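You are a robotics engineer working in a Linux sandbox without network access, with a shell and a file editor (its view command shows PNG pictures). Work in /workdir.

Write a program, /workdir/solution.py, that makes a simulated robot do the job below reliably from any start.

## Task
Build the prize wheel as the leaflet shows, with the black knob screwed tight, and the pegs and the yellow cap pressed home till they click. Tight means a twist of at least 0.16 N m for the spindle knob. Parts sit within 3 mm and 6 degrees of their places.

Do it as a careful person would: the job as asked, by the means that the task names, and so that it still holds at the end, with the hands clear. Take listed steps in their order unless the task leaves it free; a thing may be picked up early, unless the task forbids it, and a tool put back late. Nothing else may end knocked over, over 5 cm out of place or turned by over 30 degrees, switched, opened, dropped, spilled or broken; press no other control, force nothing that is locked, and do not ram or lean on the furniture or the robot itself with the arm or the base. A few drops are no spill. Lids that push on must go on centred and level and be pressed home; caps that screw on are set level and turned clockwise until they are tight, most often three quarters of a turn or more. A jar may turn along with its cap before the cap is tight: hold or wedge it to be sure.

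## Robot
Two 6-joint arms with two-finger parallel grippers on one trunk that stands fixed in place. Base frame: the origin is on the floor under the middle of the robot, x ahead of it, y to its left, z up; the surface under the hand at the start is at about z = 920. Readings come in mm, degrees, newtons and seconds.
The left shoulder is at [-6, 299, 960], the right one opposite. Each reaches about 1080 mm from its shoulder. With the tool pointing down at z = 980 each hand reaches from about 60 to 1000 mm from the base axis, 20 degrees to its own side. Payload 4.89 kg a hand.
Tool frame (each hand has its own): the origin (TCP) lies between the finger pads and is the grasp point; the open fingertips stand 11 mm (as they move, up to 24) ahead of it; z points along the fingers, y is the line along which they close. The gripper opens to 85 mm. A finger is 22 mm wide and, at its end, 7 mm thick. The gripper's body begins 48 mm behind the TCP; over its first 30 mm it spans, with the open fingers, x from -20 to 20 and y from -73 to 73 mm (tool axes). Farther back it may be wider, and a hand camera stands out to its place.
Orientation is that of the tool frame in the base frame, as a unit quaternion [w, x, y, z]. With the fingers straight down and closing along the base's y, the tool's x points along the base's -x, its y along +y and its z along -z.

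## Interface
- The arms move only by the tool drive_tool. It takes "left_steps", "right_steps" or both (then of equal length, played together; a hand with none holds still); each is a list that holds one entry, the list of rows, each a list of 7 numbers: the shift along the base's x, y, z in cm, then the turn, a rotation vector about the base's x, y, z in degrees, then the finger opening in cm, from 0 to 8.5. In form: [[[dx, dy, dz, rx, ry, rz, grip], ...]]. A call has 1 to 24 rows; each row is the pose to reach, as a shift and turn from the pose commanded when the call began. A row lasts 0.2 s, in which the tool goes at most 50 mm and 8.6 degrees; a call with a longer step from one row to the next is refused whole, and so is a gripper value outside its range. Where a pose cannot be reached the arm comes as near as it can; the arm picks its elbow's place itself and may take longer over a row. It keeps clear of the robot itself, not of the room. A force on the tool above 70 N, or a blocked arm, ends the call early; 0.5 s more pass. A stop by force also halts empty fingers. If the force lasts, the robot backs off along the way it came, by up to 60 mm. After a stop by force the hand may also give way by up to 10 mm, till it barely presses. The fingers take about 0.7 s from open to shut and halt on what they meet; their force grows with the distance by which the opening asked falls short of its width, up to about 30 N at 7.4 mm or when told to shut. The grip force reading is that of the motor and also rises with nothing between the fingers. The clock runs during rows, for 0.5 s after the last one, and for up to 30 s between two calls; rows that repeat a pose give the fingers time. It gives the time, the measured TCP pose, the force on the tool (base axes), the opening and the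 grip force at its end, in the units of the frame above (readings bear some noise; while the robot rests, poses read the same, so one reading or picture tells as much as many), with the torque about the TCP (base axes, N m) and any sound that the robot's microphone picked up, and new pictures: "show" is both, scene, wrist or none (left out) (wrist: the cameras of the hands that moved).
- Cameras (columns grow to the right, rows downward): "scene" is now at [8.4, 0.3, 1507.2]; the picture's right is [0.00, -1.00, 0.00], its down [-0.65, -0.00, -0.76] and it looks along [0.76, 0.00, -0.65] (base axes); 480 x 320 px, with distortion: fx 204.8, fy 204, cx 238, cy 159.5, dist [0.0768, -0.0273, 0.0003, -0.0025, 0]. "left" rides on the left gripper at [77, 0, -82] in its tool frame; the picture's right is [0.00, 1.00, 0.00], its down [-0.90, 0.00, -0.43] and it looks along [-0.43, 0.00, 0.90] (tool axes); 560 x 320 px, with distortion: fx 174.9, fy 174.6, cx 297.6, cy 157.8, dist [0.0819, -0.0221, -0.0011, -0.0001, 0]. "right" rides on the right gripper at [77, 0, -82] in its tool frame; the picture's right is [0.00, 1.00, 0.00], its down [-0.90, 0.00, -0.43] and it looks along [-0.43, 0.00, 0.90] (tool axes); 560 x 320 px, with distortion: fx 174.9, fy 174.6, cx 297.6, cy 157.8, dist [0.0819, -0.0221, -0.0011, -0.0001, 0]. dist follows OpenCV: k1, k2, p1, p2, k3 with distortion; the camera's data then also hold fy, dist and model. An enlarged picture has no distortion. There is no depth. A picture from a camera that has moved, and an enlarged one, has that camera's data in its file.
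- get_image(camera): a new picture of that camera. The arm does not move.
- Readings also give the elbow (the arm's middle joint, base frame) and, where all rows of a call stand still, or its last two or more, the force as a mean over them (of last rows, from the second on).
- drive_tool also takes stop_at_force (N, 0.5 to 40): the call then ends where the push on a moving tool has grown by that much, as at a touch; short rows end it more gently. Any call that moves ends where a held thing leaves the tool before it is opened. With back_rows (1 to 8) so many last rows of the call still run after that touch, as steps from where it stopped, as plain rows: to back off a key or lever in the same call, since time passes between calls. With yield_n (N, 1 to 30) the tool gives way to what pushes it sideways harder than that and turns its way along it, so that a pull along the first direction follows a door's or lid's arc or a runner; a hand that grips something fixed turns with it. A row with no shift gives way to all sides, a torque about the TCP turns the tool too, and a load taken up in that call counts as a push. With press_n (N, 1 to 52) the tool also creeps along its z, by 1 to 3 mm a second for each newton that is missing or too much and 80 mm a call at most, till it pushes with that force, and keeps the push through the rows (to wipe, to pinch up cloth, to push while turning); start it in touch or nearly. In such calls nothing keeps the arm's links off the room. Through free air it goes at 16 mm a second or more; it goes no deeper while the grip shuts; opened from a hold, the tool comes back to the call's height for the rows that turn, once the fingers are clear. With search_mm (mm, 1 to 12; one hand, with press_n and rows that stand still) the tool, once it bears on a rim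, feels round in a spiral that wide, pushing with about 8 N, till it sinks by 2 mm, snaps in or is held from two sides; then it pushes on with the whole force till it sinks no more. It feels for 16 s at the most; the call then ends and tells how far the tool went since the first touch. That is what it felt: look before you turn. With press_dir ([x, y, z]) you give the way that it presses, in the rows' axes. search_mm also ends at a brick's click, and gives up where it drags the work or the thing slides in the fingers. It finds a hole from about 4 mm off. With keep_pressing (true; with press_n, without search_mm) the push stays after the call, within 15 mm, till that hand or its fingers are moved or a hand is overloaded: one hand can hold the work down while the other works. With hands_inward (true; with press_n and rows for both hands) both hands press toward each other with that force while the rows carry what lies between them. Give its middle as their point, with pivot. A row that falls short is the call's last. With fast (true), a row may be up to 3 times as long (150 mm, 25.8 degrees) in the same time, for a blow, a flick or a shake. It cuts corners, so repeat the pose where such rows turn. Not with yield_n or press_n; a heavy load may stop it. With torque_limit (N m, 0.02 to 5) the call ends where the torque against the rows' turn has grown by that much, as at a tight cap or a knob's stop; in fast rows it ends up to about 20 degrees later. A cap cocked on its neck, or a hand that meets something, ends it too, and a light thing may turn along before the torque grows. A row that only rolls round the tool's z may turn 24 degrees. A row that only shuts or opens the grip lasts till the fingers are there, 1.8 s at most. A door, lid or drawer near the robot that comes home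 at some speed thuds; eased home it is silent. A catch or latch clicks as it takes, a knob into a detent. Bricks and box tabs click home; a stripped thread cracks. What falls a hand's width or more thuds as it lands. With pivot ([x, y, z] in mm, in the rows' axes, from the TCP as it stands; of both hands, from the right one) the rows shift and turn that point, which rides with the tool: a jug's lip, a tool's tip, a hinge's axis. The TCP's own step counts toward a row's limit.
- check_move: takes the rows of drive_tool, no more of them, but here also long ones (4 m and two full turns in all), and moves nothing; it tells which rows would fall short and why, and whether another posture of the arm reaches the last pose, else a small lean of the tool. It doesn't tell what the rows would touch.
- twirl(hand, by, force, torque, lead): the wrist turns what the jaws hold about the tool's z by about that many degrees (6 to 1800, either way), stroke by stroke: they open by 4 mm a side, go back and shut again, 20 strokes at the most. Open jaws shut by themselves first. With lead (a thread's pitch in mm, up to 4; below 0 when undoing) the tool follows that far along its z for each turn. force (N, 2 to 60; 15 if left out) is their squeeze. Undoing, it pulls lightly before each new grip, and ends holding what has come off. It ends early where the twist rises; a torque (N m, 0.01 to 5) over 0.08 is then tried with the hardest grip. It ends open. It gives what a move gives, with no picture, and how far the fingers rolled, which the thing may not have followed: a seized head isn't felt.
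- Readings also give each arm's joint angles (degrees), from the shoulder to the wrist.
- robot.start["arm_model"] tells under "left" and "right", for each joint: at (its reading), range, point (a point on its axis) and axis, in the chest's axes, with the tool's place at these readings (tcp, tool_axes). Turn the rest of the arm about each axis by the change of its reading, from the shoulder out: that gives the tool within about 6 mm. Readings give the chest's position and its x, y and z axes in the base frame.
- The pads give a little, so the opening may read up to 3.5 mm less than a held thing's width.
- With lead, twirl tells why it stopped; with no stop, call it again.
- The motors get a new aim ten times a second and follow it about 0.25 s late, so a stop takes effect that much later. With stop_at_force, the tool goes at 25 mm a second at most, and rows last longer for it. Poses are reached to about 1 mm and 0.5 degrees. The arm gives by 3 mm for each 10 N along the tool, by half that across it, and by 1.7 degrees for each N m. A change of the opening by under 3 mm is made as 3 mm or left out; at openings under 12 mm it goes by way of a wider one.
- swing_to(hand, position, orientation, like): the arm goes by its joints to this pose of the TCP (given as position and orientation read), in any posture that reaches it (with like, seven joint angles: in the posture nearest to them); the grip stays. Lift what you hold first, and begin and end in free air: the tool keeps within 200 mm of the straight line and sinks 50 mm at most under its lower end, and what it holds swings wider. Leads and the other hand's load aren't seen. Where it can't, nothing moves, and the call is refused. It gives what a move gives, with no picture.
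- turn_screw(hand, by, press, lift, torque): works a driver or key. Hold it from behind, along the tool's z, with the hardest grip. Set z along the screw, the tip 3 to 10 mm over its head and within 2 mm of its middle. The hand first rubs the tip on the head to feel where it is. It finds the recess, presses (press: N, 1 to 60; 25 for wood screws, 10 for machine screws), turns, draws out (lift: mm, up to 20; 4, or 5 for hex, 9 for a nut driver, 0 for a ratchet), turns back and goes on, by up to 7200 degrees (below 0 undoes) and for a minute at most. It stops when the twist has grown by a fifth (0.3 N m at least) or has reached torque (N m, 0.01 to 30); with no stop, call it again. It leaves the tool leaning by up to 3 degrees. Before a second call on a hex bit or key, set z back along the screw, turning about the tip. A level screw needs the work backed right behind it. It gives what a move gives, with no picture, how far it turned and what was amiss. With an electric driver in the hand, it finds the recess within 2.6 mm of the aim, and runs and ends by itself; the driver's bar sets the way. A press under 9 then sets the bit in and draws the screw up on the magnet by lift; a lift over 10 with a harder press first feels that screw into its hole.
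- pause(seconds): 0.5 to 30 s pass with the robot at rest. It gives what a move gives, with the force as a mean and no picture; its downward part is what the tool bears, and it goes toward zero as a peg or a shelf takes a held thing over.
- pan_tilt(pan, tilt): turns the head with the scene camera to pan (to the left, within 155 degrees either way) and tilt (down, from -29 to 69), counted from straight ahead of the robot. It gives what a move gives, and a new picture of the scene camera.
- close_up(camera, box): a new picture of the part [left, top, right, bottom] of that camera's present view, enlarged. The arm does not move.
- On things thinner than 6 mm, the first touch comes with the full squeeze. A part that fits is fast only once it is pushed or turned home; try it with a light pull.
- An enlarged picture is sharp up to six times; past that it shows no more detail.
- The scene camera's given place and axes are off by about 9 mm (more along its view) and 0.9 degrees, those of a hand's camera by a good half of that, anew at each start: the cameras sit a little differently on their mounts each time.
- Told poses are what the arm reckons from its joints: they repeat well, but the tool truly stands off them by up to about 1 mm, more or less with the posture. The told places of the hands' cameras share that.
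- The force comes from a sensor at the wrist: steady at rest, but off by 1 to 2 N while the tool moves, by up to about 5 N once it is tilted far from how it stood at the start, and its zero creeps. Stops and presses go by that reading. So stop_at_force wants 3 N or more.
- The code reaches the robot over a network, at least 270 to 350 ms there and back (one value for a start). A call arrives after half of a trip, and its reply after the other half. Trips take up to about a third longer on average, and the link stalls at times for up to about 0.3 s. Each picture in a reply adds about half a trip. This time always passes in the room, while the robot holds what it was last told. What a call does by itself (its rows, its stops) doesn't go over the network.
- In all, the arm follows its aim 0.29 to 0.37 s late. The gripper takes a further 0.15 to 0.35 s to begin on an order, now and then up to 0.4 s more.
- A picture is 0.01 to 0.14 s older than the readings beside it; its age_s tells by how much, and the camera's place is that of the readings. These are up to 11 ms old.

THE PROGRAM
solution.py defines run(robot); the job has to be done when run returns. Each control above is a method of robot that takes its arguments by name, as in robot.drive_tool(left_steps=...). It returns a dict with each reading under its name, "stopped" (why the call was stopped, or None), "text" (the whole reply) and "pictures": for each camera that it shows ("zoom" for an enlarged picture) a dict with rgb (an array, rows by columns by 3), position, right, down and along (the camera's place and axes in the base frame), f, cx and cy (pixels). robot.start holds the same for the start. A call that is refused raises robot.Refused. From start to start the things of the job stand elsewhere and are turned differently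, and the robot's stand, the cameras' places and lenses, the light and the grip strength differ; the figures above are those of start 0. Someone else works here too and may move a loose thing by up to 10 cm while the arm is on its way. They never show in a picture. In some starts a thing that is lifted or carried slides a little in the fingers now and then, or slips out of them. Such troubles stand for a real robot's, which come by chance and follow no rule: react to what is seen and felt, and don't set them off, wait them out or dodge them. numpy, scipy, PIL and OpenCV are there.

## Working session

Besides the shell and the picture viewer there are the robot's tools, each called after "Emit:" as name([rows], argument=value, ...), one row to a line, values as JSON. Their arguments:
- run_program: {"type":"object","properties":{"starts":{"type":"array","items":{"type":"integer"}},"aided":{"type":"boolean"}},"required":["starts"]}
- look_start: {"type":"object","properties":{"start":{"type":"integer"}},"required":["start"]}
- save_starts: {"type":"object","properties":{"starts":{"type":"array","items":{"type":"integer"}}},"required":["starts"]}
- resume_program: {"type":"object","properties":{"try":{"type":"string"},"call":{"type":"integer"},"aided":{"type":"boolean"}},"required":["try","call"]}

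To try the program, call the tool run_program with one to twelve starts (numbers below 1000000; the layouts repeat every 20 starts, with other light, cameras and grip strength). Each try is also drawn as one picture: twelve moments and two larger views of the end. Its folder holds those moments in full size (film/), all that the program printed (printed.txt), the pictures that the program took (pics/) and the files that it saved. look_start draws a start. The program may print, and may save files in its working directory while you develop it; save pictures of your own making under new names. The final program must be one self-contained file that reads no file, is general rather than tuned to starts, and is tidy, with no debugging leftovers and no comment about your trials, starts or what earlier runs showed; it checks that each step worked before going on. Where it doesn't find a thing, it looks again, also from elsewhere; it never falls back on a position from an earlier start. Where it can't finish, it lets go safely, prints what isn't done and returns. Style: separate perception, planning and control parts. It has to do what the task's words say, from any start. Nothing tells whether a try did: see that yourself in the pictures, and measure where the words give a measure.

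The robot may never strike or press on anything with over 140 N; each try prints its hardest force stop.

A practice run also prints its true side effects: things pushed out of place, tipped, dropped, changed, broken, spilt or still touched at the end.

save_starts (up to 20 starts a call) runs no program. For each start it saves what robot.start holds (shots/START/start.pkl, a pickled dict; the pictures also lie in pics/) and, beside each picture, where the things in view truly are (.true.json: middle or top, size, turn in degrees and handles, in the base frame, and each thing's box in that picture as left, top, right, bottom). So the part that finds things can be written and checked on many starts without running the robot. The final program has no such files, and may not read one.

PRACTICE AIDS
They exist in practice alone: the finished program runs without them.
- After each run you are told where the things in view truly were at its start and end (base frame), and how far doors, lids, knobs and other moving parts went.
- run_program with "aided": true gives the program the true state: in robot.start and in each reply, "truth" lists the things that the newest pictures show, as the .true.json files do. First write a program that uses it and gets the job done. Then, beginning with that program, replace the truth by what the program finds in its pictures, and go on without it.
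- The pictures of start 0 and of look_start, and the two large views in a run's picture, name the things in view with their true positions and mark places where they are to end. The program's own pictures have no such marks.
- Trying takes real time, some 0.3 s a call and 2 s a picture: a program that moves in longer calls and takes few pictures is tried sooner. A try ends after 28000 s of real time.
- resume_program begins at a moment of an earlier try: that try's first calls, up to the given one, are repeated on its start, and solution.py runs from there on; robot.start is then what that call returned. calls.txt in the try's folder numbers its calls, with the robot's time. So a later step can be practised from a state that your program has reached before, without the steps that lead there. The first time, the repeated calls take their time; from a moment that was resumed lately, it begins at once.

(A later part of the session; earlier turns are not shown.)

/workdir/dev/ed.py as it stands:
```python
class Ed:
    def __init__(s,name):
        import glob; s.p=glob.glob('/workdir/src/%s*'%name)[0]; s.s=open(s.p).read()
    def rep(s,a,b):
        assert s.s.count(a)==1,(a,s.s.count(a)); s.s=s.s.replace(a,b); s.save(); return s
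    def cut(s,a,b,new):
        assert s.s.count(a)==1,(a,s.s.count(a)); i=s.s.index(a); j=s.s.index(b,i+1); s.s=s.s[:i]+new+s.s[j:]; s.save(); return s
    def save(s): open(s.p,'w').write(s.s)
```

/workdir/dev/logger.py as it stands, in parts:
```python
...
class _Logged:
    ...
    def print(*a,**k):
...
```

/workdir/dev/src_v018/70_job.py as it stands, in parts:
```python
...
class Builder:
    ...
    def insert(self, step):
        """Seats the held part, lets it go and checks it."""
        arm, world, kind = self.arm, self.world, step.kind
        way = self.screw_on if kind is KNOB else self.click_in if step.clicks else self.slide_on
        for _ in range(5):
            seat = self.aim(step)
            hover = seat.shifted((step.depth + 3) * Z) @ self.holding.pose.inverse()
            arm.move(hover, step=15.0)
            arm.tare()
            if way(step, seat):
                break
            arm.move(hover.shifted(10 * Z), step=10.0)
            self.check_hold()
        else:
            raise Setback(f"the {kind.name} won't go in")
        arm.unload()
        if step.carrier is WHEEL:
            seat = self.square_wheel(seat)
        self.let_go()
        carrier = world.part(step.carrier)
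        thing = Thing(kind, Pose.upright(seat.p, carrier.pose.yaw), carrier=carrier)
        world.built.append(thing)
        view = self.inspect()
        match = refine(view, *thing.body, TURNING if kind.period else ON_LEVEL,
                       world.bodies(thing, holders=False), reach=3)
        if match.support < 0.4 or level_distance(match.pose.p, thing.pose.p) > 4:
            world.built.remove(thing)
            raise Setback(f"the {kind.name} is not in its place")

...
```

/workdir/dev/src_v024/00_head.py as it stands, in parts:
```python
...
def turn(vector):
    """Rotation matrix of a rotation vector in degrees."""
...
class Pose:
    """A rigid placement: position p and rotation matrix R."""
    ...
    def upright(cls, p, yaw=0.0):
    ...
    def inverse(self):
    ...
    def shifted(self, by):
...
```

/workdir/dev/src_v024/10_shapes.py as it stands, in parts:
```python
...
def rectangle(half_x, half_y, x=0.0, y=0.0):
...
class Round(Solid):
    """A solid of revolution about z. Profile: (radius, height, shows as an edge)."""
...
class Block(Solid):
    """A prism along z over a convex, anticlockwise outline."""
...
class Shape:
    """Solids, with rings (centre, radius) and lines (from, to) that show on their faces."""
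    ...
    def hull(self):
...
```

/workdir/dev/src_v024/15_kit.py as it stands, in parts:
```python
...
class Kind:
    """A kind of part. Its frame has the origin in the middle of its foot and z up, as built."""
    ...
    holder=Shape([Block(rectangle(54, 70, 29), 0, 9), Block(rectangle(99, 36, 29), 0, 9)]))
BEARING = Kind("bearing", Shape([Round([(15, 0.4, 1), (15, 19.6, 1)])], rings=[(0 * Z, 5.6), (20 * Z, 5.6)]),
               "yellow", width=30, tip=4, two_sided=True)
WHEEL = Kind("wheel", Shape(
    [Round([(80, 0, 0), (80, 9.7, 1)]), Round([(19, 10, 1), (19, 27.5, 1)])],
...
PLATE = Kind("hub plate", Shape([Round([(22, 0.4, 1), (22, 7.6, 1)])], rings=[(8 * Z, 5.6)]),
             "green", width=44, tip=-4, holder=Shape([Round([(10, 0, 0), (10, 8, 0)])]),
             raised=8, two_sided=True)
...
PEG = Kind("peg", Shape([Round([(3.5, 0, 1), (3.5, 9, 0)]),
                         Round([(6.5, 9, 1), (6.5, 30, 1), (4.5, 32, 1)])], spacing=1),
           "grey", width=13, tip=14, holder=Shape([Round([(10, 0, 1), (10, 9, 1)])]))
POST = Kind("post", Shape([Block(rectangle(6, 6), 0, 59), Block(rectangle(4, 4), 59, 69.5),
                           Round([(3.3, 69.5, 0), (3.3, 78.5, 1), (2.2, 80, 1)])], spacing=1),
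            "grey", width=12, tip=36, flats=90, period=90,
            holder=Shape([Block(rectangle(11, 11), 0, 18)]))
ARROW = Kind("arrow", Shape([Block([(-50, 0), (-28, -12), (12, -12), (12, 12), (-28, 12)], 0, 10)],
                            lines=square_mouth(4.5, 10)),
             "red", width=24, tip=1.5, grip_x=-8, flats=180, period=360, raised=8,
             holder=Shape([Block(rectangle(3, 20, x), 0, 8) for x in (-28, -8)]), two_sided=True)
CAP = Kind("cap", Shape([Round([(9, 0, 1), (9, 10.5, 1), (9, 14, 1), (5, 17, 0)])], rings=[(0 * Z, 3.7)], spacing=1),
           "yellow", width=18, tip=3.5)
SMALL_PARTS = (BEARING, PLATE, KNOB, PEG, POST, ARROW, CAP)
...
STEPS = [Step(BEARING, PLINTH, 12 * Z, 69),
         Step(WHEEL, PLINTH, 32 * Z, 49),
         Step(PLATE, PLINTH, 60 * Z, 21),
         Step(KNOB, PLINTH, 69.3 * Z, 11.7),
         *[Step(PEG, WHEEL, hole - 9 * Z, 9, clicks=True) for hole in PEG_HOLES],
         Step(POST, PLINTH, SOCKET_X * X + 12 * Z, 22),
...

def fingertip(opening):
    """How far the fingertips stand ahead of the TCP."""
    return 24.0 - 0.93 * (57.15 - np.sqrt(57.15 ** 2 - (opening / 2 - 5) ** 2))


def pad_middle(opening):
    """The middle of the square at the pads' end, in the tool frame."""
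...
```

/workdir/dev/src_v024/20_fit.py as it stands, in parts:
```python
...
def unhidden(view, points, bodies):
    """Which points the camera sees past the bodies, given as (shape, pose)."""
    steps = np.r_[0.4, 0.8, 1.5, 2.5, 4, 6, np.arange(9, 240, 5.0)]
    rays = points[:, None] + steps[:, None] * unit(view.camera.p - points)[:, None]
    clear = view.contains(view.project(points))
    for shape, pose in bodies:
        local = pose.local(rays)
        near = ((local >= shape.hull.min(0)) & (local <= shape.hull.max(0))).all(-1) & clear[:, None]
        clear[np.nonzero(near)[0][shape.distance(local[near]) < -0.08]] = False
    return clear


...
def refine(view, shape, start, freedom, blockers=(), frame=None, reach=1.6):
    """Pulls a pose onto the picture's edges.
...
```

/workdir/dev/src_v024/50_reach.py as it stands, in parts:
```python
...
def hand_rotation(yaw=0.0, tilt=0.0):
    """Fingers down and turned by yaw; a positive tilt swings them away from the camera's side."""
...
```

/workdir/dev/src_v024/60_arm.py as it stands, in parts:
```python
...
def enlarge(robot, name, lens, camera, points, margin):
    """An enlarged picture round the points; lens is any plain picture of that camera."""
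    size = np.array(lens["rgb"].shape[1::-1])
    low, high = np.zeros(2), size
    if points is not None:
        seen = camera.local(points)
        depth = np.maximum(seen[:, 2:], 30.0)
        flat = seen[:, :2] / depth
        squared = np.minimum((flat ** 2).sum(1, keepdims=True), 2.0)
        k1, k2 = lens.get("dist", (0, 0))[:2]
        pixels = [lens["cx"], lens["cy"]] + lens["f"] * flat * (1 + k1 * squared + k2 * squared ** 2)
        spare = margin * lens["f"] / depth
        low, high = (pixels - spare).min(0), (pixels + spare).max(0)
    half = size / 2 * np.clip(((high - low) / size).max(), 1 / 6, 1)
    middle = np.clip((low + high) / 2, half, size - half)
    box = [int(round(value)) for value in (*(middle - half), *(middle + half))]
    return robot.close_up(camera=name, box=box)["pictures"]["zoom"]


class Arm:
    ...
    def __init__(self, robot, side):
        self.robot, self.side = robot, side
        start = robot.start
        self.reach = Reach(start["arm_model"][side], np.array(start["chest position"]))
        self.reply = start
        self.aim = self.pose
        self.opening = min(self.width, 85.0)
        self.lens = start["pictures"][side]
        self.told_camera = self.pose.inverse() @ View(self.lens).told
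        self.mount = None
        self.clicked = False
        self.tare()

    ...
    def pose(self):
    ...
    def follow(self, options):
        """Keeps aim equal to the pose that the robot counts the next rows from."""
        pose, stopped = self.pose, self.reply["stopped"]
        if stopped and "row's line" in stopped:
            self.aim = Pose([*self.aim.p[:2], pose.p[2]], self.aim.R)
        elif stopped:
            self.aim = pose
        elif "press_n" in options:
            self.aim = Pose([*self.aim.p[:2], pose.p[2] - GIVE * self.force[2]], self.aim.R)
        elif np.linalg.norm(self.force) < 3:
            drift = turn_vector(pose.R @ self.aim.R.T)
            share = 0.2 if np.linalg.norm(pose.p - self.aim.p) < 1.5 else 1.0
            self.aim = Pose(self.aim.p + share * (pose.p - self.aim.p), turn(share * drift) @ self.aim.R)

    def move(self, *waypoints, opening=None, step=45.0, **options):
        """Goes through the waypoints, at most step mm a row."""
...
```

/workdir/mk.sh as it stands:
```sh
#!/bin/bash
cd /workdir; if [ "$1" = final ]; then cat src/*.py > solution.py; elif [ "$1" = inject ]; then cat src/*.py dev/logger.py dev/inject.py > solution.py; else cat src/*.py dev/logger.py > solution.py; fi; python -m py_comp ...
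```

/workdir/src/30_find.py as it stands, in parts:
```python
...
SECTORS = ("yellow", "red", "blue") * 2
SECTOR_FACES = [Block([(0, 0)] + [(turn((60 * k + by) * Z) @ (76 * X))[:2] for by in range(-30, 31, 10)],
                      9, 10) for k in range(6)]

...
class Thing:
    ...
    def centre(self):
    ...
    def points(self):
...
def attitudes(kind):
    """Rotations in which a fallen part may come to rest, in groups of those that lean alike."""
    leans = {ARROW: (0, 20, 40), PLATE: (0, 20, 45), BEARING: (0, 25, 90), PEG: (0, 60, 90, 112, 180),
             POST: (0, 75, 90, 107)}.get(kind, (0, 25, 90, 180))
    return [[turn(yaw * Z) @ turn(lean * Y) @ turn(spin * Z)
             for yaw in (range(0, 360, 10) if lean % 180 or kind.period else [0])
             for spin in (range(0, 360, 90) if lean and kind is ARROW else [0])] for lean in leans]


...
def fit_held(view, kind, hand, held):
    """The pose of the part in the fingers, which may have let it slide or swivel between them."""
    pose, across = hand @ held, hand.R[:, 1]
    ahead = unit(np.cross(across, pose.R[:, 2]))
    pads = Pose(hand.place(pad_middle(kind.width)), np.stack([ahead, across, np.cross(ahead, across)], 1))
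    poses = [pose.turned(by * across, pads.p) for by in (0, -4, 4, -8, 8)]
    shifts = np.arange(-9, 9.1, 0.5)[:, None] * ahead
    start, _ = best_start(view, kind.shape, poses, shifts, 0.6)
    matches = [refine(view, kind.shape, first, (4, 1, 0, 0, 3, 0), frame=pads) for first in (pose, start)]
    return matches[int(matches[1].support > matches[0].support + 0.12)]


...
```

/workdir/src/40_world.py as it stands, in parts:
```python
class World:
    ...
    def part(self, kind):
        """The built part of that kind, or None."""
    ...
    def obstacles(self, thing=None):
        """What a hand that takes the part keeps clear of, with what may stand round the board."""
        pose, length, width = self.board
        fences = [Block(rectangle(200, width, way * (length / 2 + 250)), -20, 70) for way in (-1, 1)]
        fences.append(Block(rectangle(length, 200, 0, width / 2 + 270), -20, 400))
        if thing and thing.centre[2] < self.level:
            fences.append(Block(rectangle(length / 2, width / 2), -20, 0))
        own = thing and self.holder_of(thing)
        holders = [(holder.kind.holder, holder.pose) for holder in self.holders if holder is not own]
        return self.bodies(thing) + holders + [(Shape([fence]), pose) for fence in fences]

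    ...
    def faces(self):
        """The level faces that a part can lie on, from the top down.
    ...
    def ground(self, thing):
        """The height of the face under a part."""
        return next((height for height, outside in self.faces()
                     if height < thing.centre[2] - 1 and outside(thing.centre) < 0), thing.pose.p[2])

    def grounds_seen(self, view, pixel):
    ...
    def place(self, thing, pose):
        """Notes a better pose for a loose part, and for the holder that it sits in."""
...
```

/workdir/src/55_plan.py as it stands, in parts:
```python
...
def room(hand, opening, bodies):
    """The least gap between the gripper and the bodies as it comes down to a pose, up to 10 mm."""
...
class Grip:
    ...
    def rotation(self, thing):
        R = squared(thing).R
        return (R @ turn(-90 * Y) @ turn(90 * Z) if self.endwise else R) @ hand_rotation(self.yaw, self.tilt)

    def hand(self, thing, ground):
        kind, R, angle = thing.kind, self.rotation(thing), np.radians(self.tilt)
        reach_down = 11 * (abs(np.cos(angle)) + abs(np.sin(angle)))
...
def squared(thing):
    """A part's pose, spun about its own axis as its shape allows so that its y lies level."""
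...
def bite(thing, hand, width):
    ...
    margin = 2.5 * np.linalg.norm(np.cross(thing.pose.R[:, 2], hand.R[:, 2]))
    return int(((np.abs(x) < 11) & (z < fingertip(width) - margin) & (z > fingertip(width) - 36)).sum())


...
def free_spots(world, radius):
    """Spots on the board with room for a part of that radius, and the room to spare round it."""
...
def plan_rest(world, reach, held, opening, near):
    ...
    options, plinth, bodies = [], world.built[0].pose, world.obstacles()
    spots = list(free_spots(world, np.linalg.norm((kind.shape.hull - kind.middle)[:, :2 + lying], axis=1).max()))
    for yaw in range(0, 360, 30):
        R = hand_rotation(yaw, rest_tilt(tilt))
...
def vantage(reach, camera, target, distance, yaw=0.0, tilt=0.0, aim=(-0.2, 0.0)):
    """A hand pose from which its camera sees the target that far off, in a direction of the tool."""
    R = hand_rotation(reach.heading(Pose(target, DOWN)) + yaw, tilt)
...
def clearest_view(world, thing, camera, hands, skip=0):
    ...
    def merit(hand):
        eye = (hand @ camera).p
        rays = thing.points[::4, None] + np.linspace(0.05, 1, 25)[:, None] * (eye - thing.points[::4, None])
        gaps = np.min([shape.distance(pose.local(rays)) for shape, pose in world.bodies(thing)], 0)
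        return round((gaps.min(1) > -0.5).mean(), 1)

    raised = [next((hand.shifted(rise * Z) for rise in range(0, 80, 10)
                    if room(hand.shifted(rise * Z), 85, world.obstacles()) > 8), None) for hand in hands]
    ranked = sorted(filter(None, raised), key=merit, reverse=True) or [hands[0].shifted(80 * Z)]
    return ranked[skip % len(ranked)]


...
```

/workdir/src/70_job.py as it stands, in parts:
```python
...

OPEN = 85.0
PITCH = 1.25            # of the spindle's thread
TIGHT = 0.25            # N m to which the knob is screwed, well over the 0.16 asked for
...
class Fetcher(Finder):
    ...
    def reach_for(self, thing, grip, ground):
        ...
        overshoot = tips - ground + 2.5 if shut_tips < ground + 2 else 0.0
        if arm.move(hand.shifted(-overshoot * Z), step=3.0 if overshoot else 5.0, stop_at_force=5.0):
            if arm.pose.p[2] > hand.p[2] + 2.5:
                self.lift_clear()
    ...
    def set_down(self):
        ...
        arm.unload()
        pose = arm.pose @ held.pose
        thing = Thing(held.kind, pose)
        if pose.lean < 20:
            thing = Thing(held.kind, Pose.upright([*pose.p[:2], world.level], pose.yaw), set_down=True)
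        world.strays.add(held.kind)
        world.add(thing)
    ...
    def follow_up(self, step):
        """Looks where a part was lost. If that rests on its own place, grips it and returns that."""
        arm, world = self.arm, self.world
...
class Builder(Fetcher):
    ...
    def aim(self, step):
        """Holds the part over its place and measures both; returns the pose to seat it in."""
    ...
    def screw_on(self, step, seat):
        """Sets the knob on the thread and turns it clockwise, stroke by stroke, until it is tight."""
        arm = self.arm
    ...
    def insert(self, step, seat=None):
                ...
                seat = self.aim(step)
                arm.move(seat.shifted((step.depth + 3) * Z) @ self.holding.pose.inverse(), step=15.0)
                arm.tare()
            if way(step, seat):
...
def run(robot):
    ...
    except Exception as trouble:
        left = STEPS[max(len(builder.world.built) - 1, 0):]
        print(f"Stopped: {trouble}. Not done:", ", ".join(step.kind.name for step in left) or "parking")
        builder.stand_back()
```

```bash
cd /workdir/dev; python - <<'EOF'
from ed import Ed
e=Ed('15')
e.rep('''BEARING = Kind("bearing", Shape([Round([(15, 0.4, 1), (15, 19.6, 1)])], rings=[(0 * Z, 5.6), (20 * Z, 5.6)]),
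''','''BEARING = Kind("bearing", Shape([Round([(15, 0.4, 1), (15, 19.6, 1)])],
                                rings=[(0 * Z, 5.6), (20 * Z, 5.6)]),
''')
e.rep('''(5, 17, 0)])], rings=[(0 * Z, 3.7)], spacing=1),''','''(5, 17, 0)])],
                        rings=[(0 * Z, 3.7)], spacing=1),''')
Ed('20').rep('''        near = ((local >= shape.hull.min(0)) & (local <= shape.hull.max(0))).all(-1) & clear[:, None]
''','''        near = ((local >= shape.hull.min(0)) & (local <= shape.hull.max(0))).all(-1)
        near &= clear[:, None]
''')
e=Ed('30')
e.rep('''SECTOR_FACES = [Block([(0, 0)] + [(turn((60 * k + by) * Z) @ (76 * X))[:2] for by in range(-30, 31, 10)],
                      9, 10) for k in range(6)]''','''SECTOR_FACES = [Block([(0, 0)] + [76 * turn((60 * k + by) * Z)[:2, 0] for by in range(-30, 31, 10)],
                      9, 10) for k in range(6)]''')
e.rep('''    leans = {ARROW: (0, 20, 40), PLATE: (0, 20, 45), BEARING: (0, 25, 90), PEG: (0, 60, 90, 112, 180),
             POST: (0, 75, 90, 107)}.get(kind, (0, 25, 90, 180))
''','''    leans = {BEARING: (0, 25, 90), PLATE: (0, 20, 45), PEG: (0, 60, 90, 112, 180),
             POST: (0, 75, 90, 107), ARROW: (0, 20, 40)}.get(kind, (0, 25, 90, 180))
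''')
e.rep('''    pads = Pose(hand.place(pad_middle(kind.width)), np.stack([ahead, across, np.cross(ahead, across)], 1))
''','''    pads = Pose(hand.place(pad_middle(kind.width)),
                np.stack([ahead, across, np.cross(ahead, across)], 1))
''')
e.rep('''    matches = [refine(view, kind.shape, first, (4, 1, 0, 0, 3, 0), frame=pads) for first in (pose, start)]
    return matches[int(matches[1].support > matches[0].support + 0.12)]
''','''    kept, slid = (refine(view, kind.shape, first, (4, 1, 0, 0, 3, 0), frame=pads)
                  for first in (pose, start))
    return slid if slid.support > kept.support + 0.12 else kept
''')
e=Ed('40')
e.rep('''        fences = [Block(rectangle(200, width, way * (length / 2 + 250)), -20, 70) for way in (-1, 1)]
''','''        fences = [Block(rectangle(200, width, way * (length / 2 + 250)), -20, 70)
                  for way in (-1, 1)]
''')
e.rep('''        holders = [(holder.kind.holder, holder.pose) for holder in self.holders if holder is not own]
''','''        holders = [(other.kind.holder, other.pose) for other in self.holders if other is not own]
''')
e.rep('''        return next((height for height, outside in self.faces()
                     if height < thing.centre[2] - 1 and outside(thing.centre) < 0), thing.pose.p[2])
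''','''        under = [height for height, outside in self.faces()
                 if height < thing.centre[2] - 1 and outside(thing.centre) < 0]
        return max(under, default=thing.pose.p[2])
''')
e=Ed('55')
e.rep('''        R = squared(thing).R
        return (R @ turn(-90 * Y) @ turn(90 * Z) if self.endwise else R) @ hand_rotation(self.yaw, self.tilt)
''','''        R = squared(thing).R
        if self.endwise:
            R = R @ turn(-90 * Y) @ turn(90 * Z)
        return R @ hand_rotation(self.yaw, self.tilt)
''')
e.rep('''    return int(((np.abs(x) < 11) & (z < fingertip(width) - margin) & (z > fingertip(width) - 36)).sum())
''','''    depth = fingertip(width) - z
    return int(((np.abs(x) < 11) & (margin < depth) & (depth < 36)).sum())
''')
e.rep('''    spots = list(free_spots(world, np.linalg.norm((kind.shape.hull - kind.middle)[:, :2 + lying], axis=1).max()))
''','''    footprint = (kind.shape.hull - kind.middle)[:, :3 if lying else 2]
    spots = list(free_spots(world, np.linalg.norm(footprint, axis=1).max()))
''')
e.rep('"""A hand pose from which its camera sees the target that far off, in a direction of the tool."""','"""A hand pose from which its camera sees the target that far off, along aim (tool x, y)."""')
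e.rep('''        eye = (hand @ camera).p
        rays = thing.points[::4, None] + np.linspace(0.05, 1, 25)[:, None] * (eye - thing.points[::4, None])
''','''        eye, points = (hand @ camera).p, thing.points[::4, None]
        rays = points + np.linspace(0.05, 1, 25)[:, None] * (eye - points)
''')
e.rep('''    raised = [next((hand.shifted(rise * Z) for rise in range(0, 80, 10)
                    if room(hand.shifted(rise * Z), 85, world.obstacles()) > 8), None) for hand in hands]
    ranked = sorted(filter(None, raised), key=merit, reverse=True) or [hands[0].shifted(80 * Z)]
    return ranked[skip % len(ranked)]
''','''    def raised(hand):
        poses = (hand.shifted(rise * Z) for rise in range(0, 80, 10))
        return next((pose for pose in poses if room(pose, OPEN, world.obstacles()) > 8), None)

    ranked = sorted(filter(None, map(raised, hands)), key=merit, reverse=True)
    return ranked[skip % len(ranked)] if ranked else hands[0].shifted(80 * Z)
''')
Ed('70').rep('OPEN = 85.0\n','')
Ed('15').rep('''def fingertip(opening):''','''OPEN = 85.0                     # the gripper's widest opening


def fingertip(opening):''')
e=Ed('60')
e.rep('min(self.width, 85.0)','min(self.width, OPEN)')
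e.rep('''        pixels = [lens["cx"], lens["cy"]] + lens["f"] * flat * (1 + k1 * squared + k2 * squared ** 2)
''','''        distorted = flat * (1 + k1 * squared + k2 * squared ** 2)
        pixels = [lens["cx"], lens["cy"]] + lens["f"] * distorted
''')
e.rep('''            self.aim = Pose(self.aim.p + share * (pose.p - self.aim.p), turn(share * drift) @ self.aim.R)
''','''            self.aim = Pose(self.aim.p + share * (pose.p - self.aim.p),
                            turn(share * drift) @ self.aim.R)
''')
e=Ed('70')
e.rep('''        if arm.move(hand.shifted(-overshoot * Z), step=3.0 if overshoot else 5.0, stop_at_force=5.0):
''','''        step = 3.0 if overshoot else 5.0
        if arm.move(hand.shifted(-overshoot * Z), step=step, stop_at_force=5.0):
''')
e.rep('''        pose = arm.pose @ held.pose
        thing = Thing(held.kind, pose)
        if pose.lean < 20:
            thing = Thing(held.kind, Pose.upright([*pose.p[:2], world.level], pose.yaw), set_down=True)
''','''        thing = Thing(held.kind, arm.pose @ held.pose)
        if thing.pose.lean < 20:
            thing.pose = Pose.upright([*thing.pose.p[:2], world.level], thing.pose.yaw)
            thing.set_down = True
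''')
e.rep('"""Looks where a part was lost. If that rests on its own place, grips it and returns that."""','"""Looks for a lost part. If it rests on its own place, grips it and returns its seat."""')
e.rep('"""Sets the knob on the thread and turns it clockwise, stroke by stroke, until it is tight."""','"""Sets the knob on the thread and turns it clockwise in strokes, until it is tight."""')
e.rep('''                arm.move(seat.shifted((step.depth + 3) * Z) @ self.holding.pose.inverse(), step=15.0)
''','''                over = seat.shifted((step.depth + 3) * Z)
                arm.move(over @ self.holding.pose.inverse(), step=15.0)
''')
e.rep('''        left = STEPS[max(len(builder.world.built) - 1, 0):]
        print(f"Stopped: {trouble}. Not done:", ", ".join(step.kind.name for step in left) or "parking")
''','''        left = [step.kind.name for step in STEPS[max(len(builder.world.built) - 1, 0):]]
        print(f"Stopped: {trouble}. Not done: {', '.join(left) or 'taking the hands away'}.")
''')
EOF
cd ..; ./mk.sh final; awk 'length>100{print FILENAME":"FNR": "$0}' src/*.py; ./mk.sh; cp -r src dev/src_v025
```

```text
2379 solution.py
2472 solution.py
```

Emit:
run_program(starts=[100,101,102,103,104,105,106,107,108,109], aided=false)

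```text
start 100: the program ran to its end; ended at 599 s after 287 calls; force stops 0; side effects: none; picture: runs/025_start100/film.png
truly, at the start (base frame, mm): brass bearing middle [828.0, 122.0, 950.0], turned -90.0 degrees; painted wheel middle [658.0, 157.0, 954.0], turned -90.0 degrees; hub plate middle [828.0, 202.0, 952.0], turned -90.0 degrees; pointer post middle [808.0, -208.0, 980.0], turned -90.0 degrees; pointer arrow middle [804.0, -288.0, 953.0], turned -90.0 degrees; wheel peg middle [593.0, -208.0, 956.0], turned -90.0 degrees; wheel peg middle [593.0, -258.0, 956.0], turned -90.0 degrees; wheel peg middle [593.0, -308.0, 956.0], turned -90.0 degrees; wheel peg middle [648.0, -208.0, 956.0], turned -90.0 degrees; wheel peg middle [648.0, -258.0, 956.0], turned -90.0 degrees; wheel peg middle [648.0, -308.0, 956.0], turned -90.0 degrees; spindle knob middle [723.0, -213.0, 951.0], turned -90.0 degrees; pointer cap middle [723.0, -293.0, 948.0], turned -90.0 degrees; wheel plinth middle [672.0, -48.0, 980.0], turned -90.0 degrees
truly, at the end (base frame, mm): brass bearing middle [643.0, -48.0, 962.0], turned -103.0 degrees; painted wheel middle [642.0, -48.0, 986.0], turned -90.0 degrees; hub plate middle [643.0, -48.0, 1004.0], turned -129.0 degrees; pointer post middle [744.0, -48.0, 992.0], turned -90.0 degrees; pointer arrow middle [725.0, -48.0, 1016.0], turned -90.0 degrees; wheel peg middle [643.0, 20.0, 989.0], turned -59.0 degrees; wheel peg middle [584.0, -82.0, 989.0], turned -75.0 degrees; wheel peg middle [701.0, -82.0, 989.0], turned -76.0 degrees; wheel peg middle [701.0, -14.0, 989.0], turned -68.0 degrees; wheel peg middle [584.0, -14.0, 989.0], turned -76.0 degrees; wheel peg middle [642.0, -116.0, 989.0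], turned -90.0 degrees; spindle knob middle [643.0, -48.0, 1021.0], turned -75.0 degrees; pointer cap middle [744.0, -48.0, 1031.0], turned -90.0 degrees; wooden spoon middle [605.0, 593.0, 926.0], turned 86.0 degrees; pie plate middle [710.0, 620.0, 932.0], turned 90.0 degrees; measuring cup middle [689.0, 380.0, 950.0], turned 110.0 degrees
The prize wheel is built.
t 598.7

start 101: the program ran to its end; ended at 671 s after 306 calls; force stops 0; side effects: none; picture: runs/025_start101/film.png
truly, at the start (base frame, mm): brass bearing middle [778.0, 172.0, 950.0], turned -90.0 degrees; painted wheel middle [608.0, 207.0, 954.0], turned -90.0 degrees; hub plate middle [778.0, 252.0, 952.0], turned -90.0 degrees; pointer post middle [758.0, -158.0, 980.0], turned -90.0 degrees; pointer arrow middle [754.0, -238.0, 953.0], turned -90.0 degrees; wheel peg middle [543.0, -158.0, 956.0], turned -90.0 degrees; wheel peg middle [543.0, -208.0, 956.0], turned -90.0 degrees; wheel peg middle [543.0, -258.0, 956.0], turned -90.0 degrees; wheel peg middle [598.0, -158.0, 956.0], turned -90.0 degrees; wheel peg middle [598.0, -208.0, 956.0], turned -90.0 degrees; wheel peg middle [598.0, -258.0, 956.0], turned -90.0 degrees; spindle knob middle [673.0, -163.0, 951.0], turned -90.0 degrees; pointer cap middle [673.0, -243.0, 948.0], turned -90.0 degrees; dinner bun middle [790.0, -395.0, 942.0]; dinner bun middle [791.0, -491.0, 944.0]; baking sheet middle [850.0, -440.0, 930.0], turned 180.0 degrees
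truly, at the end (base frame, mm): brass bearing middle [593.0, 2.0, 962.0], turned -105.0 degrees; painted wheel middle [593.0, 2.0, 986.0], turned 90.0 degrees; hub plate middle [593.0, 2.0, 1004.0], turned -123.0 degrees; pointer post middle [695.0, 2.0, 992.0], turned -90.0 degrees; pointer arrow middle [676.0, 2.0, 1016.0], turned -90.0 degrees; wheel peg middle [592.0, 70.0, 989.0], turned -59.0 degrees; wheel peg middle [534.0, -32.0, 989.0], turned -73.0 degrees; wheel peg middle [652.0, -31.0, 989.0], turned -76.0 degrees; wheel peg middle [651.0, 37.0, 989.0], turned -71.0 degrees; wheel peg middle [534.0, 36.0, 989.0], turned -89.0 degrees; wheel peg middle [593.0, -65.0, 989.0], turned -89.0 degrees; spindle knob middle [593.0, 2.0, 1021.0], turned -135.0 degrees; pointer cap middle [695.0, 2.0, 1031.0], turned -90.0 degrees; wooden spoon middle [555.0, 643.0, 926.0], turned 86.0 degrees; pie plate middle [660.0, 670.0, 932.0], turned 90.0 degrees; measuring cup middle [639.0, 430.0, 950.0], turned 110.0 degrees
The prize wheel is built.
t 670.7

start 102: the program ran to its end; ended at 702 s after 339 calls; force stops 0; side effects: none; picture: runs/025_start102/film.png
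truly, at the start (base frame, mm): brass bearing middle [828.0, 272.0, 950.0], turned -90.0 degrees; painted wheel middle [658.0, 307.0, 954.0], turned -90.0 degrees; hub plate middle [828.0, 352.0, 952.0], turned -90.0 degrees; pointer post middle [808.0, -58.0, 980.0], turned -90.0 degrees; pointer arrow middle [804.0, -138.0, 953.0], turned -90.0 degrees; wheel peg middle [593.0, -58.0, 956.0], turned -90.0 degrees; wheel peg middle [593.0, -108.0, 956.0], turned -90.0 degrees; wheel peg middle [593.0, -158.0, 956.0], turned -90.0 degrees; wheel peg middle [648.0, -58.0, 956.0], turned -90.0 degrees; wheel peg middle [648.0, -108.0, 956.0], turned -90.0 degrees; wheel peg middle [648.0, -158.0, 956.0], turned -90.0 degrees; spindle knob middle [723.0, -63.0, 951.0], turned -90.0 degrees; pointer cap middle [723.0, -143.0, 948.0], turned -90.0 degrees; wheel plinth middle [672.0, 102.0, 980.0], turned -90.0 degrees; prize wheel board middle [718.0, 102.0, 939.0], turned -90.0 degrees; measuring cup middle [689.0, 530.0, 950.0], turned 110.0 degrees
truly, at the end (base frame, mm): brass bearing middle [643.0, 102.0, 962.0], turned -105.0 degrees; painted wheel middle [643.0, 102.0, 986.0], turned -89.0 degrees; hub plate middle [643.0, 102.0, 1004.0], turned -105.0 degrees; pointer post middle [744.0, 102.0, 992.0], turned -90.0 degrees; pointer arrow middle [725.0, 102.0, 1016.0], turned -90.0 degrees; wheel peg middle [641.0, 170.0, 989.0], turned -58.0 degrees; wheel peg middle [585.0, 66.0, 989.0], turned -73.0 degrees; wheel peg middle [644.0, 34.0, 989.0], turned -72.0 degrees; wheel peg middle [701.0, 137.0, 989.0], turned -70.0 degrees; wheel peg middle [583.0, 134.0, 990.0], turned -71.0 degrees; wheel peg middle [702.0, 69.0, 989.0], turned -73.0 degrees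; spindle knob middle [643.0, 102.0, 1021.0], turned -61.0 degrees; pointer cap middle [744.0, 102.0, 1031.0], turned -75.0 degrees; measuring cup middle [689.0, 530.0, 950.0], turned 110.0 degrees; wooden spoon middle [605.0, 743.0, 926.0], turned 86.0 degrees; pie plate middle [710.0, 770.0, 932.0], turned 90.0 degrees
The prize wheel is built.
t 701.5

start 103: the program ran to its end; ended at 735 s after 345 calls; force stops 0; side effects: none; picture: runs/025_start103/film.png
truly, at the start (base frame, mm): brass bearing middle [778.0, 272.0, 950.0], turned -90.0 degrees; painted wheel middle [608.0, 307.0, 954.0], turned -90.0 degrees; hub plate middle [778.0, 352.0, 952.0], turned -90.0 degrees; pointer post middle [758.0, -58.0, 980.0], turned -90.0 degrees; pointer arrow middle [754.0, -138.0, 953.0], turned -90.0 degrees; wheel peg middle [543.0, -58.0, 956.0], turned -90.0 degrees; wheel peg middle [543.0, -108.0, 956.0], turned -90.0 degrees; wheel peg middle [543.0, -158.0, 956.0], turned -90.0 degrees; wheel peg middle [598.0, -58.0, 956.0], turned -90.0 degrees; wheel peg middle [598.0, -108.0, 956.0], turned -90.0 degrees; wheel peg middle [598.0, -158.0, 956.0], turned -90.0 degrees; spindle knob middle [673.0, -63.0, 951.0], turned -90.0 degrees; pointer cap middle [673.0, -143.0, 948.0], turned -90.0 degrees; wheel plinth middle [622.0, 102.0, 980.0], turned -90.0 degrees; dinner bun middle [790.0, -295.0, 942.0]; prize wheel board middle [668.0, 102.0, 939.0], turned -90.0 degrees
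truly, at the end (base frame, mm): brass bearing middle [593.0, 102.0, 962.0], turned -105.0 degrees; painted wheel middle [592.0, 102.0, 986.0], turned 90.0 degrees; hub plate middle [592.0, 102.0, 1004.0], turned -106.0 degrees; pointer arrow middle [675.0, 102.0, 1016.0], turned -90.0 degrees; wheel peg middle [592.0, 170.0, 989.0], turned -76.0 degrees; wheel peg middle [534.0, 68.0, 989.0], turned -74.0 degrees; wheel peg middle [651.0, 69.0, 989.0], turned -60.0 degrees; wheel peg middle [651.0, 136.0, 989.0], turned -74.0 degrees; wheel peg middle [534.0, 136.0, 989.0], turned -74.0 degrees; wheel peg middle [593.0, 34.0, 989.0], turned -74.0 degrees; spindle knob middle [593.0, 102.0, 1021.0], turned -65.0 degrees; pointer cap middle [695.0, 102.0, 1031.0], turned -50.0 degrees; measuring cup middle [639.0, 530.0, 950.0], turned 110.0 degrees; wooden spoon middle [555.0, 743.0, 926.0], turned 86.0 degrees; pie plate middle [660.0, 770.0, 932.0], turned 90.0 degrees; soup bowl middle [795.0, 510.0, 947.0], turned 90.0 degrees
The prize wheel is built.
t 734.8

start 104: the program ran to its end; ended at 636 s after 306 calls; force stops 0; side effects: none; picture: runs/025_start104/film.png
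truly, at the start (base frame, mm): brass bearing middle [828.0, 122.0, 950.0], turned -90.0 degrees; painted wheel middle [658.0, 157.0, 954.0], turned -90.0 degrees; hub plate middle [828.0, 202.0, 952.0], turned -90.0 degrees; pointer post middle [808.0, -208.0, 980.0], turned -90.0 degrees; pointer arrow middle [804.0, -288.0, 953.0], turned -90.0 degrees; wheel peg middle [593.0, -208.0, 956.0], turned -90.0 degrees; wheel peg middle [593.0, -258.0, 956.0], turned -90.0 degrees; wheel peg middle [593.0, -308.0, 956.0], turned -90.0 degrees; wheel peg middle [648.0, -208.0, 956.0], turned -90.0 degrees; wheel peg middle [648.0, -258.0, 956.0], turned -90.0 degrees; wheel peg middle [648.0, -308.0, 956.0], turned -90.0 degrees; spindle knob middle [723.0, -213.0, 951.0], turned -90.0 degrees; pointer cap middle [723.0, -293.0, 948.0], turned -90.0 degrees; dinner bun middle [840.0, -444.0, 942.0]; wheel plinth middle [672.0, -48.0, 980.0], turned -90.0 degrees; prize wheel board middle [718.0, -48.0, 939.0], turned -90.0 degrees
truly, at the end (base frame, mm): brass bearing middle [643.0, -48.0, 962.0], turned -104.0 degrees; painted wheel middle [643.0, -47.0, 986.0], turned -90.0 degrees; hub plate middle [643.0, -47.0, 1004.0], turned -130.0 degrees; pointer post middle [745.0, -47.0, 992.0], turned -90.0 degrees; pointer arrow middle [726.0, -47.0, 1017.0], turned -90.0 degrees; wheel peg middle [643.0, 20.0, 990.0], turned -61.0 degrees; wheel peg middle [584.0, -13.0, 989.0], turned -75.0 degrees; wheel peg middle [701.0, -82.0, 989.0], turned -76.0 degrees; wheel peg middle [702.0, -14.0, 989.0], turned -68.0 degrees; wheel peg middle [584.0, -81.0, 989.0], turned -75.0 degrees; wheel peg middle [642.0, -115.0, 990.0], turned -90.0 degrees; spindle knob middle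 [643.0, -48.0, 1021.0], turned -67.0 degrees; pointer cap middle [745.0, -47.0, 1031.0], turned -90.0 degrees; wooden spoon middle [605.0, 593.0, 926.0], turned 86.0 degrees; pie plate middle [710.0, 620.0, 932.0], turned 90.0 degrees; measuring cup middle [689.0, 380.0, 950.0], turned 110.0 degrees
The prize wheel is built.
t 636.3

start 105: the program ran to its end; ended at 726 s after 332 calls; force stops 0; side effects: none; picture: runs/025_start105/film.png
truly, at the start (base frame, mm): brass bearing middle [778.0, 222.0, 950.0], turned -90.0 degrees; painted wheel middle [608.0, 257.0, 954.0], turned -90.0 degrees; hub plate middle [778.0, 302.0, 952.0], turned -90.0 degrees; pointer post middle [758.0, -108.0, 980.0], turned -90.0 degrees; pointer arrow middle [754.0, -188.0, 953.0], turned -90.0 degrees; wheel peg middle [543.0, -108.0, 956.0], turned -90.0 degrees; wheel peg middle [543.0, -158.0, 956.0], turned -90.0 degrees; wheel peg middle [543.0, -208.0, 956.0], turned -90.0 degrees; wheel peg middle [598.0, -108.0, 956.0], turned -90.0 degrees; wheel peg middle [598.0, -158.0, 956.0], turned -90.0 degrees; wheel peg middle [598.0, -208.0, 956.0], turned -90.0 degrees; spindle knob middle [673.0, -113.0, 951.0], turned -90.0 degrees; pointer cap middle [673.0, -193.0, 948.0], turned -90.0 degrees; wheel plinth middle [622.0, 52.0, 980.0], turned -90.0 degrees; dinner bun middle [790.0, -345.0, 942.0]; prize wheel board middle [668.0, 52.0, 939.0], turned -90.0 degrees
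truly, at the end (base frame, mm): brass bearing middle [593.0, 52.0, 962.0], turned -102.0 degrees; painted wheel middle [593.0, 52.0, 986.0], turned -91.0 degrees; hub plate middle [593.0, 52.0, 1004.0], turned -137.0 degrees; pointer arrow middle [676.0, 52.0, 1016.0], turned -91.0 degrees; wheel peg middle [593.0, 120.0, 989.0], turned -56.0 degrees; wheel peg middle [534.0, 87.0, 989.0], turned -76.0 degrees; wheel peg middle [651.0, 18.0, 989.0], turned -91.0 degrees; wheel peg middle [652.0, 85.0, 989.0], turned -70.0 degrees; wheel peg middle [534.0, 19.0, 989.0], turned -75.0 degrees; wheel peg middle [592.0, -16.0, 990.0], turned -57.0 degrees; spindle knob middle [593.0, 52.0, 1021.0], turned -85.0 degrees; pointer cap middle [695.0, 52.0, 1031.0], turned -105.0 degrees; measuring cup middle [639.0, 480.0, 950.0], turned 110.0 degrees; wooden spoon middle [555.0, 693.0, 926.0], turned 86.0 degrees; pie plate middle [660.0, 720.0, 932.0], turned 90.0 degrees; soup bowl middle [795.0, 460.0, 947.0], turned 90.0 degrees
The prize wheel is built.
t 725.8

start 106: the program ran to its end; ended at 639 s after 302 calls; force stops 0; side effects: none; picture: runs/025_start106/film.png
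truly, at the start (base frame, mm): brass bearing middle [878.0, 272.0, 950.0], turned -90.0 degrees; painted wheel middle [708.0, 307.0, 954.0], turned -90.0 degrees; hub plate middle [878.0, 352.0, 952.0], turned -90.0 degrees; pointer post middle [858.0, -58.0, 980.0], turned -90.0 degrees; pointer arrow middle [854.0, -138.0, 953.0], turned -90.0 degrees; wheel peg middle [643.0, -58.0, 956.0], turned -90.0 degrees; wheel peg middle [643.0, -108.0, 956.0], turned -90.0 degrees; wheel peg middle [643.0, -158.0, 956.0], turned -90.0 degrees; wheel peg middle [698.0, -58.0, 956.0], turned -90.0 degrees; wheel peg middle [698.0, -108.0, 956.0], turned -90.0 degrees; wheel peg middle [698.0, -158.0, 956.0], turned -90.0 degrees; spindle knob middle [773.0, -63.0, 951.0], turned -90.0 degrees; pointer cap middle [773.0, -143.0, 948.0], turned -90.0 degrees; wheel plinth middle [722.0, 102.0, 980.0], turned -90.0 degrees; prize wheel board middle [768.0, 102.0, 939.0], turned -90.0 degrees; measuring cup middle [739.0, 530.0, 950.0], turned 110.0 degrees
truly, at the end (base frame, mm): brass bearing middle [693.0, 102.0, 962.0], turned -106.0 degrees; painted wheel middle [692.0, 102.0, 986.0], turned -90.0 degrees; hub plate middle [692.0, 102.0, 1004.0], turned -113.0 degrees; pointer post middle [795.0, 102.0, 992.0], turned -90.0 degrees; pointer arrow middle [776.0, 102.0, 1016.0], turned -90.0 degrees; wheel peg middle [692.0, 170.0, 989.0], turned -58.0 degrees; wheel peg middle [634.0, 68.0, 989.0], turned -74.0 degrees; wheel peg middle [751.0, 68.0, 989.0], turned -90.0 degrees; wheel peg middle [751.0, 136.0, 989.0], turned -69.0 degrees; wheel peg middle [634.0, 136.0, 989.0], turned -75.0 degrees; wheel peg middle [693.0, 34.0, 989.0], turned -58.0 degrees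; spindle knob middle [693.0, 102.0, 1021.0], turned -72.0 degrees; pointer cap middle [795.0, 102.0, 1031.0], turned -75.0 degrees; measuring cup middle [739.0, 530.0, 950.0], turned 110.0 degrees; wooden spoon middle [655.0, 743.0, 926.0], turned 86.0 degrees; pie plate middle [760.0, 770.0, 932.0], turned 90.0 degrees
The prize wheel is built.
t 638.5

start 107: the program ran to its end; ended at 832 s after 381 calls; force stops 0; side effects: none; picture: runs/025_start107/film.png
truly, at the start (base frame, mm): brass bearing middle [828.0, 222.0, 950.0], turned -90.0 degrees; painted wheel middle [658.0, 257.0, 954.0], turned -90.0 degrees; hub plate middle [828.0, 302.0, 952.0], turned -90.0 degrees; pointer post middle [808.0, -108.0, 980.0], turned -90.0 degrees; pointer arrow middle [804.0, -188.0, 953.0], turned -90.0 degrees; wheel peg middle [593.0, -108.0, 956.0], turned -90.0 degrees; wheel peg middle [593.0, -158.0, 956.0], turned -90.0 degrees; wheel peg middle [593.0, -208.0, 956.0], turned -90.0 degrees; wheel peg middle [648.0, -108.0, 956.0], turned -90.0 degrees; wheel peg middle [648.0, -158.0, 956.0], turned -90.0 degrees; wheel peg middle [648.0, -208.0, 956.0], turned -90.0 degrees; spindle knob middle [723.0, -113.0, 951.0], turned -90.0 degrees; pointer cap middle [723.0, -193.0, 948.0], turned -90.0 degrees; wheel plinth middle [672.0, 52.0, 980.0], turned -90.0 degrees
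truly, at the end (base frame, mm): brass bearing middle [643.0, 52.0, 962.0], turned -118.0 degrees; painted wheel middle [642.0, 52.0, 986.0], turned 90.0 degrees; hub plate middle [642.0, 52.0, 1004.0], turned -119.0 degrees; pointer post middle [745.0, 52.0, 992.0], turned -90.0 degrees; pointer arrow middle [725.0, 52.0, 1016.0], turned -90.0 degrees; wheel peg middle [642.0, 120.0, 989.0], turned -60.0 degrees; wheel peg middle [584.0, 18.0, 989.0], turned -74.0 degrees; wheel peg middle [702.0, 19.0, 989.0], turned -88.0 degrees; wheel peg middle [701.0, 87.0, 989.0], turned -82.0 degrees; wheel peg middle [584.0, 85.0, 990.0], turned -86.0 degrees; wheel peg middle [643.0, -16.0, 989.0], turned 154.0 degrees; spindle knob middle [643.0, 52.0, 1021.0], turned -79.0 degrees; pointer cap middle [744.0, 52.0, 1031.0], turned -75.0 degrees; wooden spoon middle [605.0, 693.0, 926.0], turned 86.0 degrees; measuring cup middle [689.0, 480.0, 950.0], turned 110.0 degrees; pie plate middle [710.0, 720.0, 932.0], turned 90.0 degrees
The prize wheel is built.
t 831.7

start 108: the program ran to its end; ended at 693 s after 313 calls; force stops 0; side effects: none; picture: runs/025_start108/film.png
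truly, at the start (base frame, mm): brass bearing middle [778.0, 222.0, 950.0], turned -90.0 degrees; painted wheel middle [608.0, 257.0, 954.0], turned -90.0 degrees; hub plate middle [778.0, 302.0, 952.0], turned -90.0 degrees; pointer post middle [758.0, -108.0, 980.0], turned -90.0 degrees; pointer arrow middle [754.0, -188.0, 953.0], turned -90.0 degrees; wheel peg middle [543.0, -108.0, 956.0], turned -90.0 degrees; wheel peg middle [543.0, -158.0, 956.0], turned -90.0 degrees; wheel peg middle [543.0, -208.0, 956.0], turned -90.0 degrees; wheel peg middle [598.0, -108.0, 956.0], turned -90.0 degrees; wheel peg middle [598.0, -158.0, 956.0], turned -90.0 degrees; wheel peg middle [598.0, -208.0, 956.0], turned -90.0 degrees; spindle knob middle [673.0, -113.0, 951.0], turned -90.0 degrees; pointer cap middle [673.0, -193.0, 948.0], turned -90.0 degrees; wheel plinth middle [622.0, 52.0, 980.0], turned -90.0 degrees
truly, at the end (base frame, mm): brass bearing middle [593.0, 52.0, 962.0], turned -123.0 degrees; painted wheel middle [592.0, 52.0, 986.0], turned -88.0 degrees; hub plate middle [592.0, 52.0, 1004.0], turned -125.0 degrees; pointer post middle [694.0, 52.0, 992.0], turned -90.0 degrees; pointer arrow middle [675.0, 52.0, 1017.0], turned -90.0 degrees; wheel peg middle [590.0, 120.0, 989.0], turned -57.0 degrees; wheel peg middle [535.0, 16.0, 989.0], turned -59.0 degrees; wheel peg middle [653.0, 21.0, 989.0], turned -87.0 degrees; wheel peg middle [650.0, 88.0, 989.0], turned -67.0 degrees; wheel peg middle [532.0, 84.0, 989.0], turned -86.0 degrees; wheel peg middle [595.0, -15.0, 989.0], turned -57.0 degrees; spindle knob middle [593.0, 52.0, 1021.0], turned -90.0 degrees; pointer cap middle [694.0, 52.0, 1031.0], turned -90.0 degrees; measuring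 cup middle [639.0, 480.0, 950.0], turned 110.0 degrees; wooden spoon middle [555.0, 693.0, 926.0], turned 86.0 degrees; pie plate middle [660.0, 720.0, 932.0], turned 90.0 degrees
The prize wheel is built.
t 692.9

start 109: the program ran to its end; ended at 615 s after 293 calls; force stops 0; side effects: none; picture: runs/025_start109/film.png
truly, at the start (base frame, mm): brass bearing middle [828.0, 172.0, 950.0], turned -90.0 degrees; painted wheel middle [658.0, 207.0, 954.0], turned -90.0 degrees; hub plate middle [828.0, 252.0, 952.0], turned -90.0 degrees; pointer post middle [808.0, -158.0, 980.0], turned -90.0 degrees; pointer arrow middle [804.0, -238.0, 953.0], turned -90.0 degrees; wheel peg middle [593.0, -158.0, 956.0], turned -90.0 degrees; wheel peg middle [593.0, -208.0, 956.0], turned -90.0 degrees; wheel peg middle [593.0, -258.0, 956.0], turned -90.0 degrees; wheel peg middle [648.0, -158.0, 956.0], turned -90.0 degrees; wheel peg middle [648.0, -208.0, 956.0], turned -90.0 degrees; wheel peg middle [648.0, -258.0, 956.0], turned -90.0 degrees; spindle knob middle [723.0, -163.0, 951.0], turned -90.0 degrees; pointer cap middle [723.0, -243.0, 948.0], turned -90.0 degrees; wheel plinth middle [672.0, 2.0, 980.0], turned -90.0 degrees
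truly, at the end (base frame, mm): brass bearing middle [643.0, 2.0, 962.0], turned -103.0 degrees; painted wheel middle [642.0, 2.0, 986.0], turned -91.0 degrees; hub plate middle [642.0, 2.0, 1004.0], turned -129.0 degrees; pointer post middle [744.0, 2.0, 992.0], turned -90.0 degrees; pointer arrow middle [725.0, 2.0, 1016.0], turned -90.0 degrees; wheel peg middle [643.0, 70.0, 989.0], turned -60.0 degrees; wheel peg middle [583.0, -31.0, 989.0], turned -75.0 degrees; wheel peg middle [701.0, -32.0, 989.0], turned -76.0 degrees; wheel peg middle [702.0, 35.0, 989.0], turned -83.0 degrees; wheel peg middle [584.0, 37.0, 989.0], turned -76.0 degrees; wheel peg middle [642.0, -66.0, 989.0], turned -89.0 degrees; spindle knob middle [643.0, 2.0, 1021.0], turned -75.0 degrees; pointer cap middle [744.0, 2.0, 1031.0], turned -90.0 degrees; wooden spoon middle [605.0, 643.0, 926.0], turned 86.0 degrees; pie plate middle [710.0, 670.0, 932.0], turned 90.0 degrees; measuring cup middle [689.0, 430.0, 950.0], turned 110.0 degrees
The prize wheel is built.
t 614.8
```

```bash
cd /workdir/dev; python summ.py 025 | cut -c1-400; for r in 101 103 107; do echo == $r; grep "fit_wheel\|plan_grip ('wheel\|> aim\|calibrate (" ../runs/025_start$r/trace.txt | grep -v "fit fit_wheel" | sed 's/array//g' | awk '$1<110' | cut -c1-100 | uniq -f2 | tail -9; done
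```

```text
== 101
27   > fit_wheel (([602.37, 206.68, 944.05]), 179.9, 0.92)
27   > calibrate (([-4.19, -2.45,  2.64]), ([ 0.  , -0.18, -0.15]), ([607.45, 207.43, 940.77]), 0.15
31   > fit_wheel (([607.08, 207.03, 941.  ]), -179.5, 0.93)
43   > aim (([592.43,   2.28, 951.2 ]), -15.2, 'held', ([-0.29,  0.73, 27.2 ]))
49   > plan_grip ('wheel', 'l y180 t0 s0 gap7 direct')
51   > fit_wheel (([607.21, 207.45, 939.45]), -0.2, 0.93)
59   > aim (([591.85,   2.89, 971.2 ]), -0.1, 'held', ([ 0.02,  0.  , 35.5 ]))
80   > aim (([592.14,   2.62, 999.2 ]), -30.2, 'held', ([ 0.23,  0.38, 16.9 ]))
102   > aim (([ 592.12,    2.97, 1010.07]), -45.2, 'held', ([-0.15,  0.83, 29.22]))
== 103
27   > fit_wheel (([604.53, 308.86, 937.98]), 180.0, 0.94)
27   > calibrate (([-2.99, -2.31, -4.23]), ([-0.1 ,  0.2 ,  0.14]), ([608.01, 306.45, 940.45]), 0.26
36   > fit_wheel (([607.03, 306.73, 938.89]), 179.9, 0.98)
45   > aim (([592.1 , 102.02, 950.95]), -15.1, 'held', ([-0.86,  0.05, 27.45]))
51   > plan_grip ('wheel', 'l y225 t0 s0 gap7 direct')
53   > fit_wheel (([607.29, 306.85, 939.02]), 180.0, 0.95)
62   > aim (([591.81, 102.55, 970.95]), -0.1, 'held', ([-0.54, -0.47, 36.05]))
77   > aim (([592.04, 101.89, 998.95]), -15.2, 'held', ([-0.27, -0.25, 17.45]))
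92   > aim (([ 592.36,  101.83, 1008.25]), 15.0, 'held', ([-0.23, -0.47, 29.25]))
== 107
27   > calibrate (([-1.42, -2.71, -2.05]), ([ 0.42, -0.33,  0.42]), ([658.16, 256.37, 939.7 ]), 0.2)
31   > fit_wheel (([657.74, 256.93, 939.01]), -179.7, 0.94)
36   > fit_wheel (([657.03, 257.02, 938.43]), 180.0, 0.99)
45   > aim (([642.  ,  51.92, 950.7 ]), -15.0, 'held', ([ 0.34, -0.23, 26.9 ]))
51   > plan_grip ('wheel', 'l y210 t0 s0 gap7 direct')
53   > fit_wheel (([657.24, 256.78, 938.69]), -180.0, 0.92)
62   > aim (([642.24,  52.89, 970.7 ]), -0.1, 'held', ([-1.79, -0.08, 35.8 ]))
78   > aim (([642.22,  52.09, 998.7 ]), -15.3, 'held', ([-0.46, -0.19, 18.1 ]))
96   > aim (([ 643.16,   51.96, 1009.  ]), 14.7, 'held', ([-1.07,  0.44, 29.19]))Traceback (most recent call last):
  File "/workdir/dev/summ.py", line 16, in <module>
    if '> aim' in l: aims.append(kind[:2])
                                 ^^^^
NameError: name 'kind' is not defined
```

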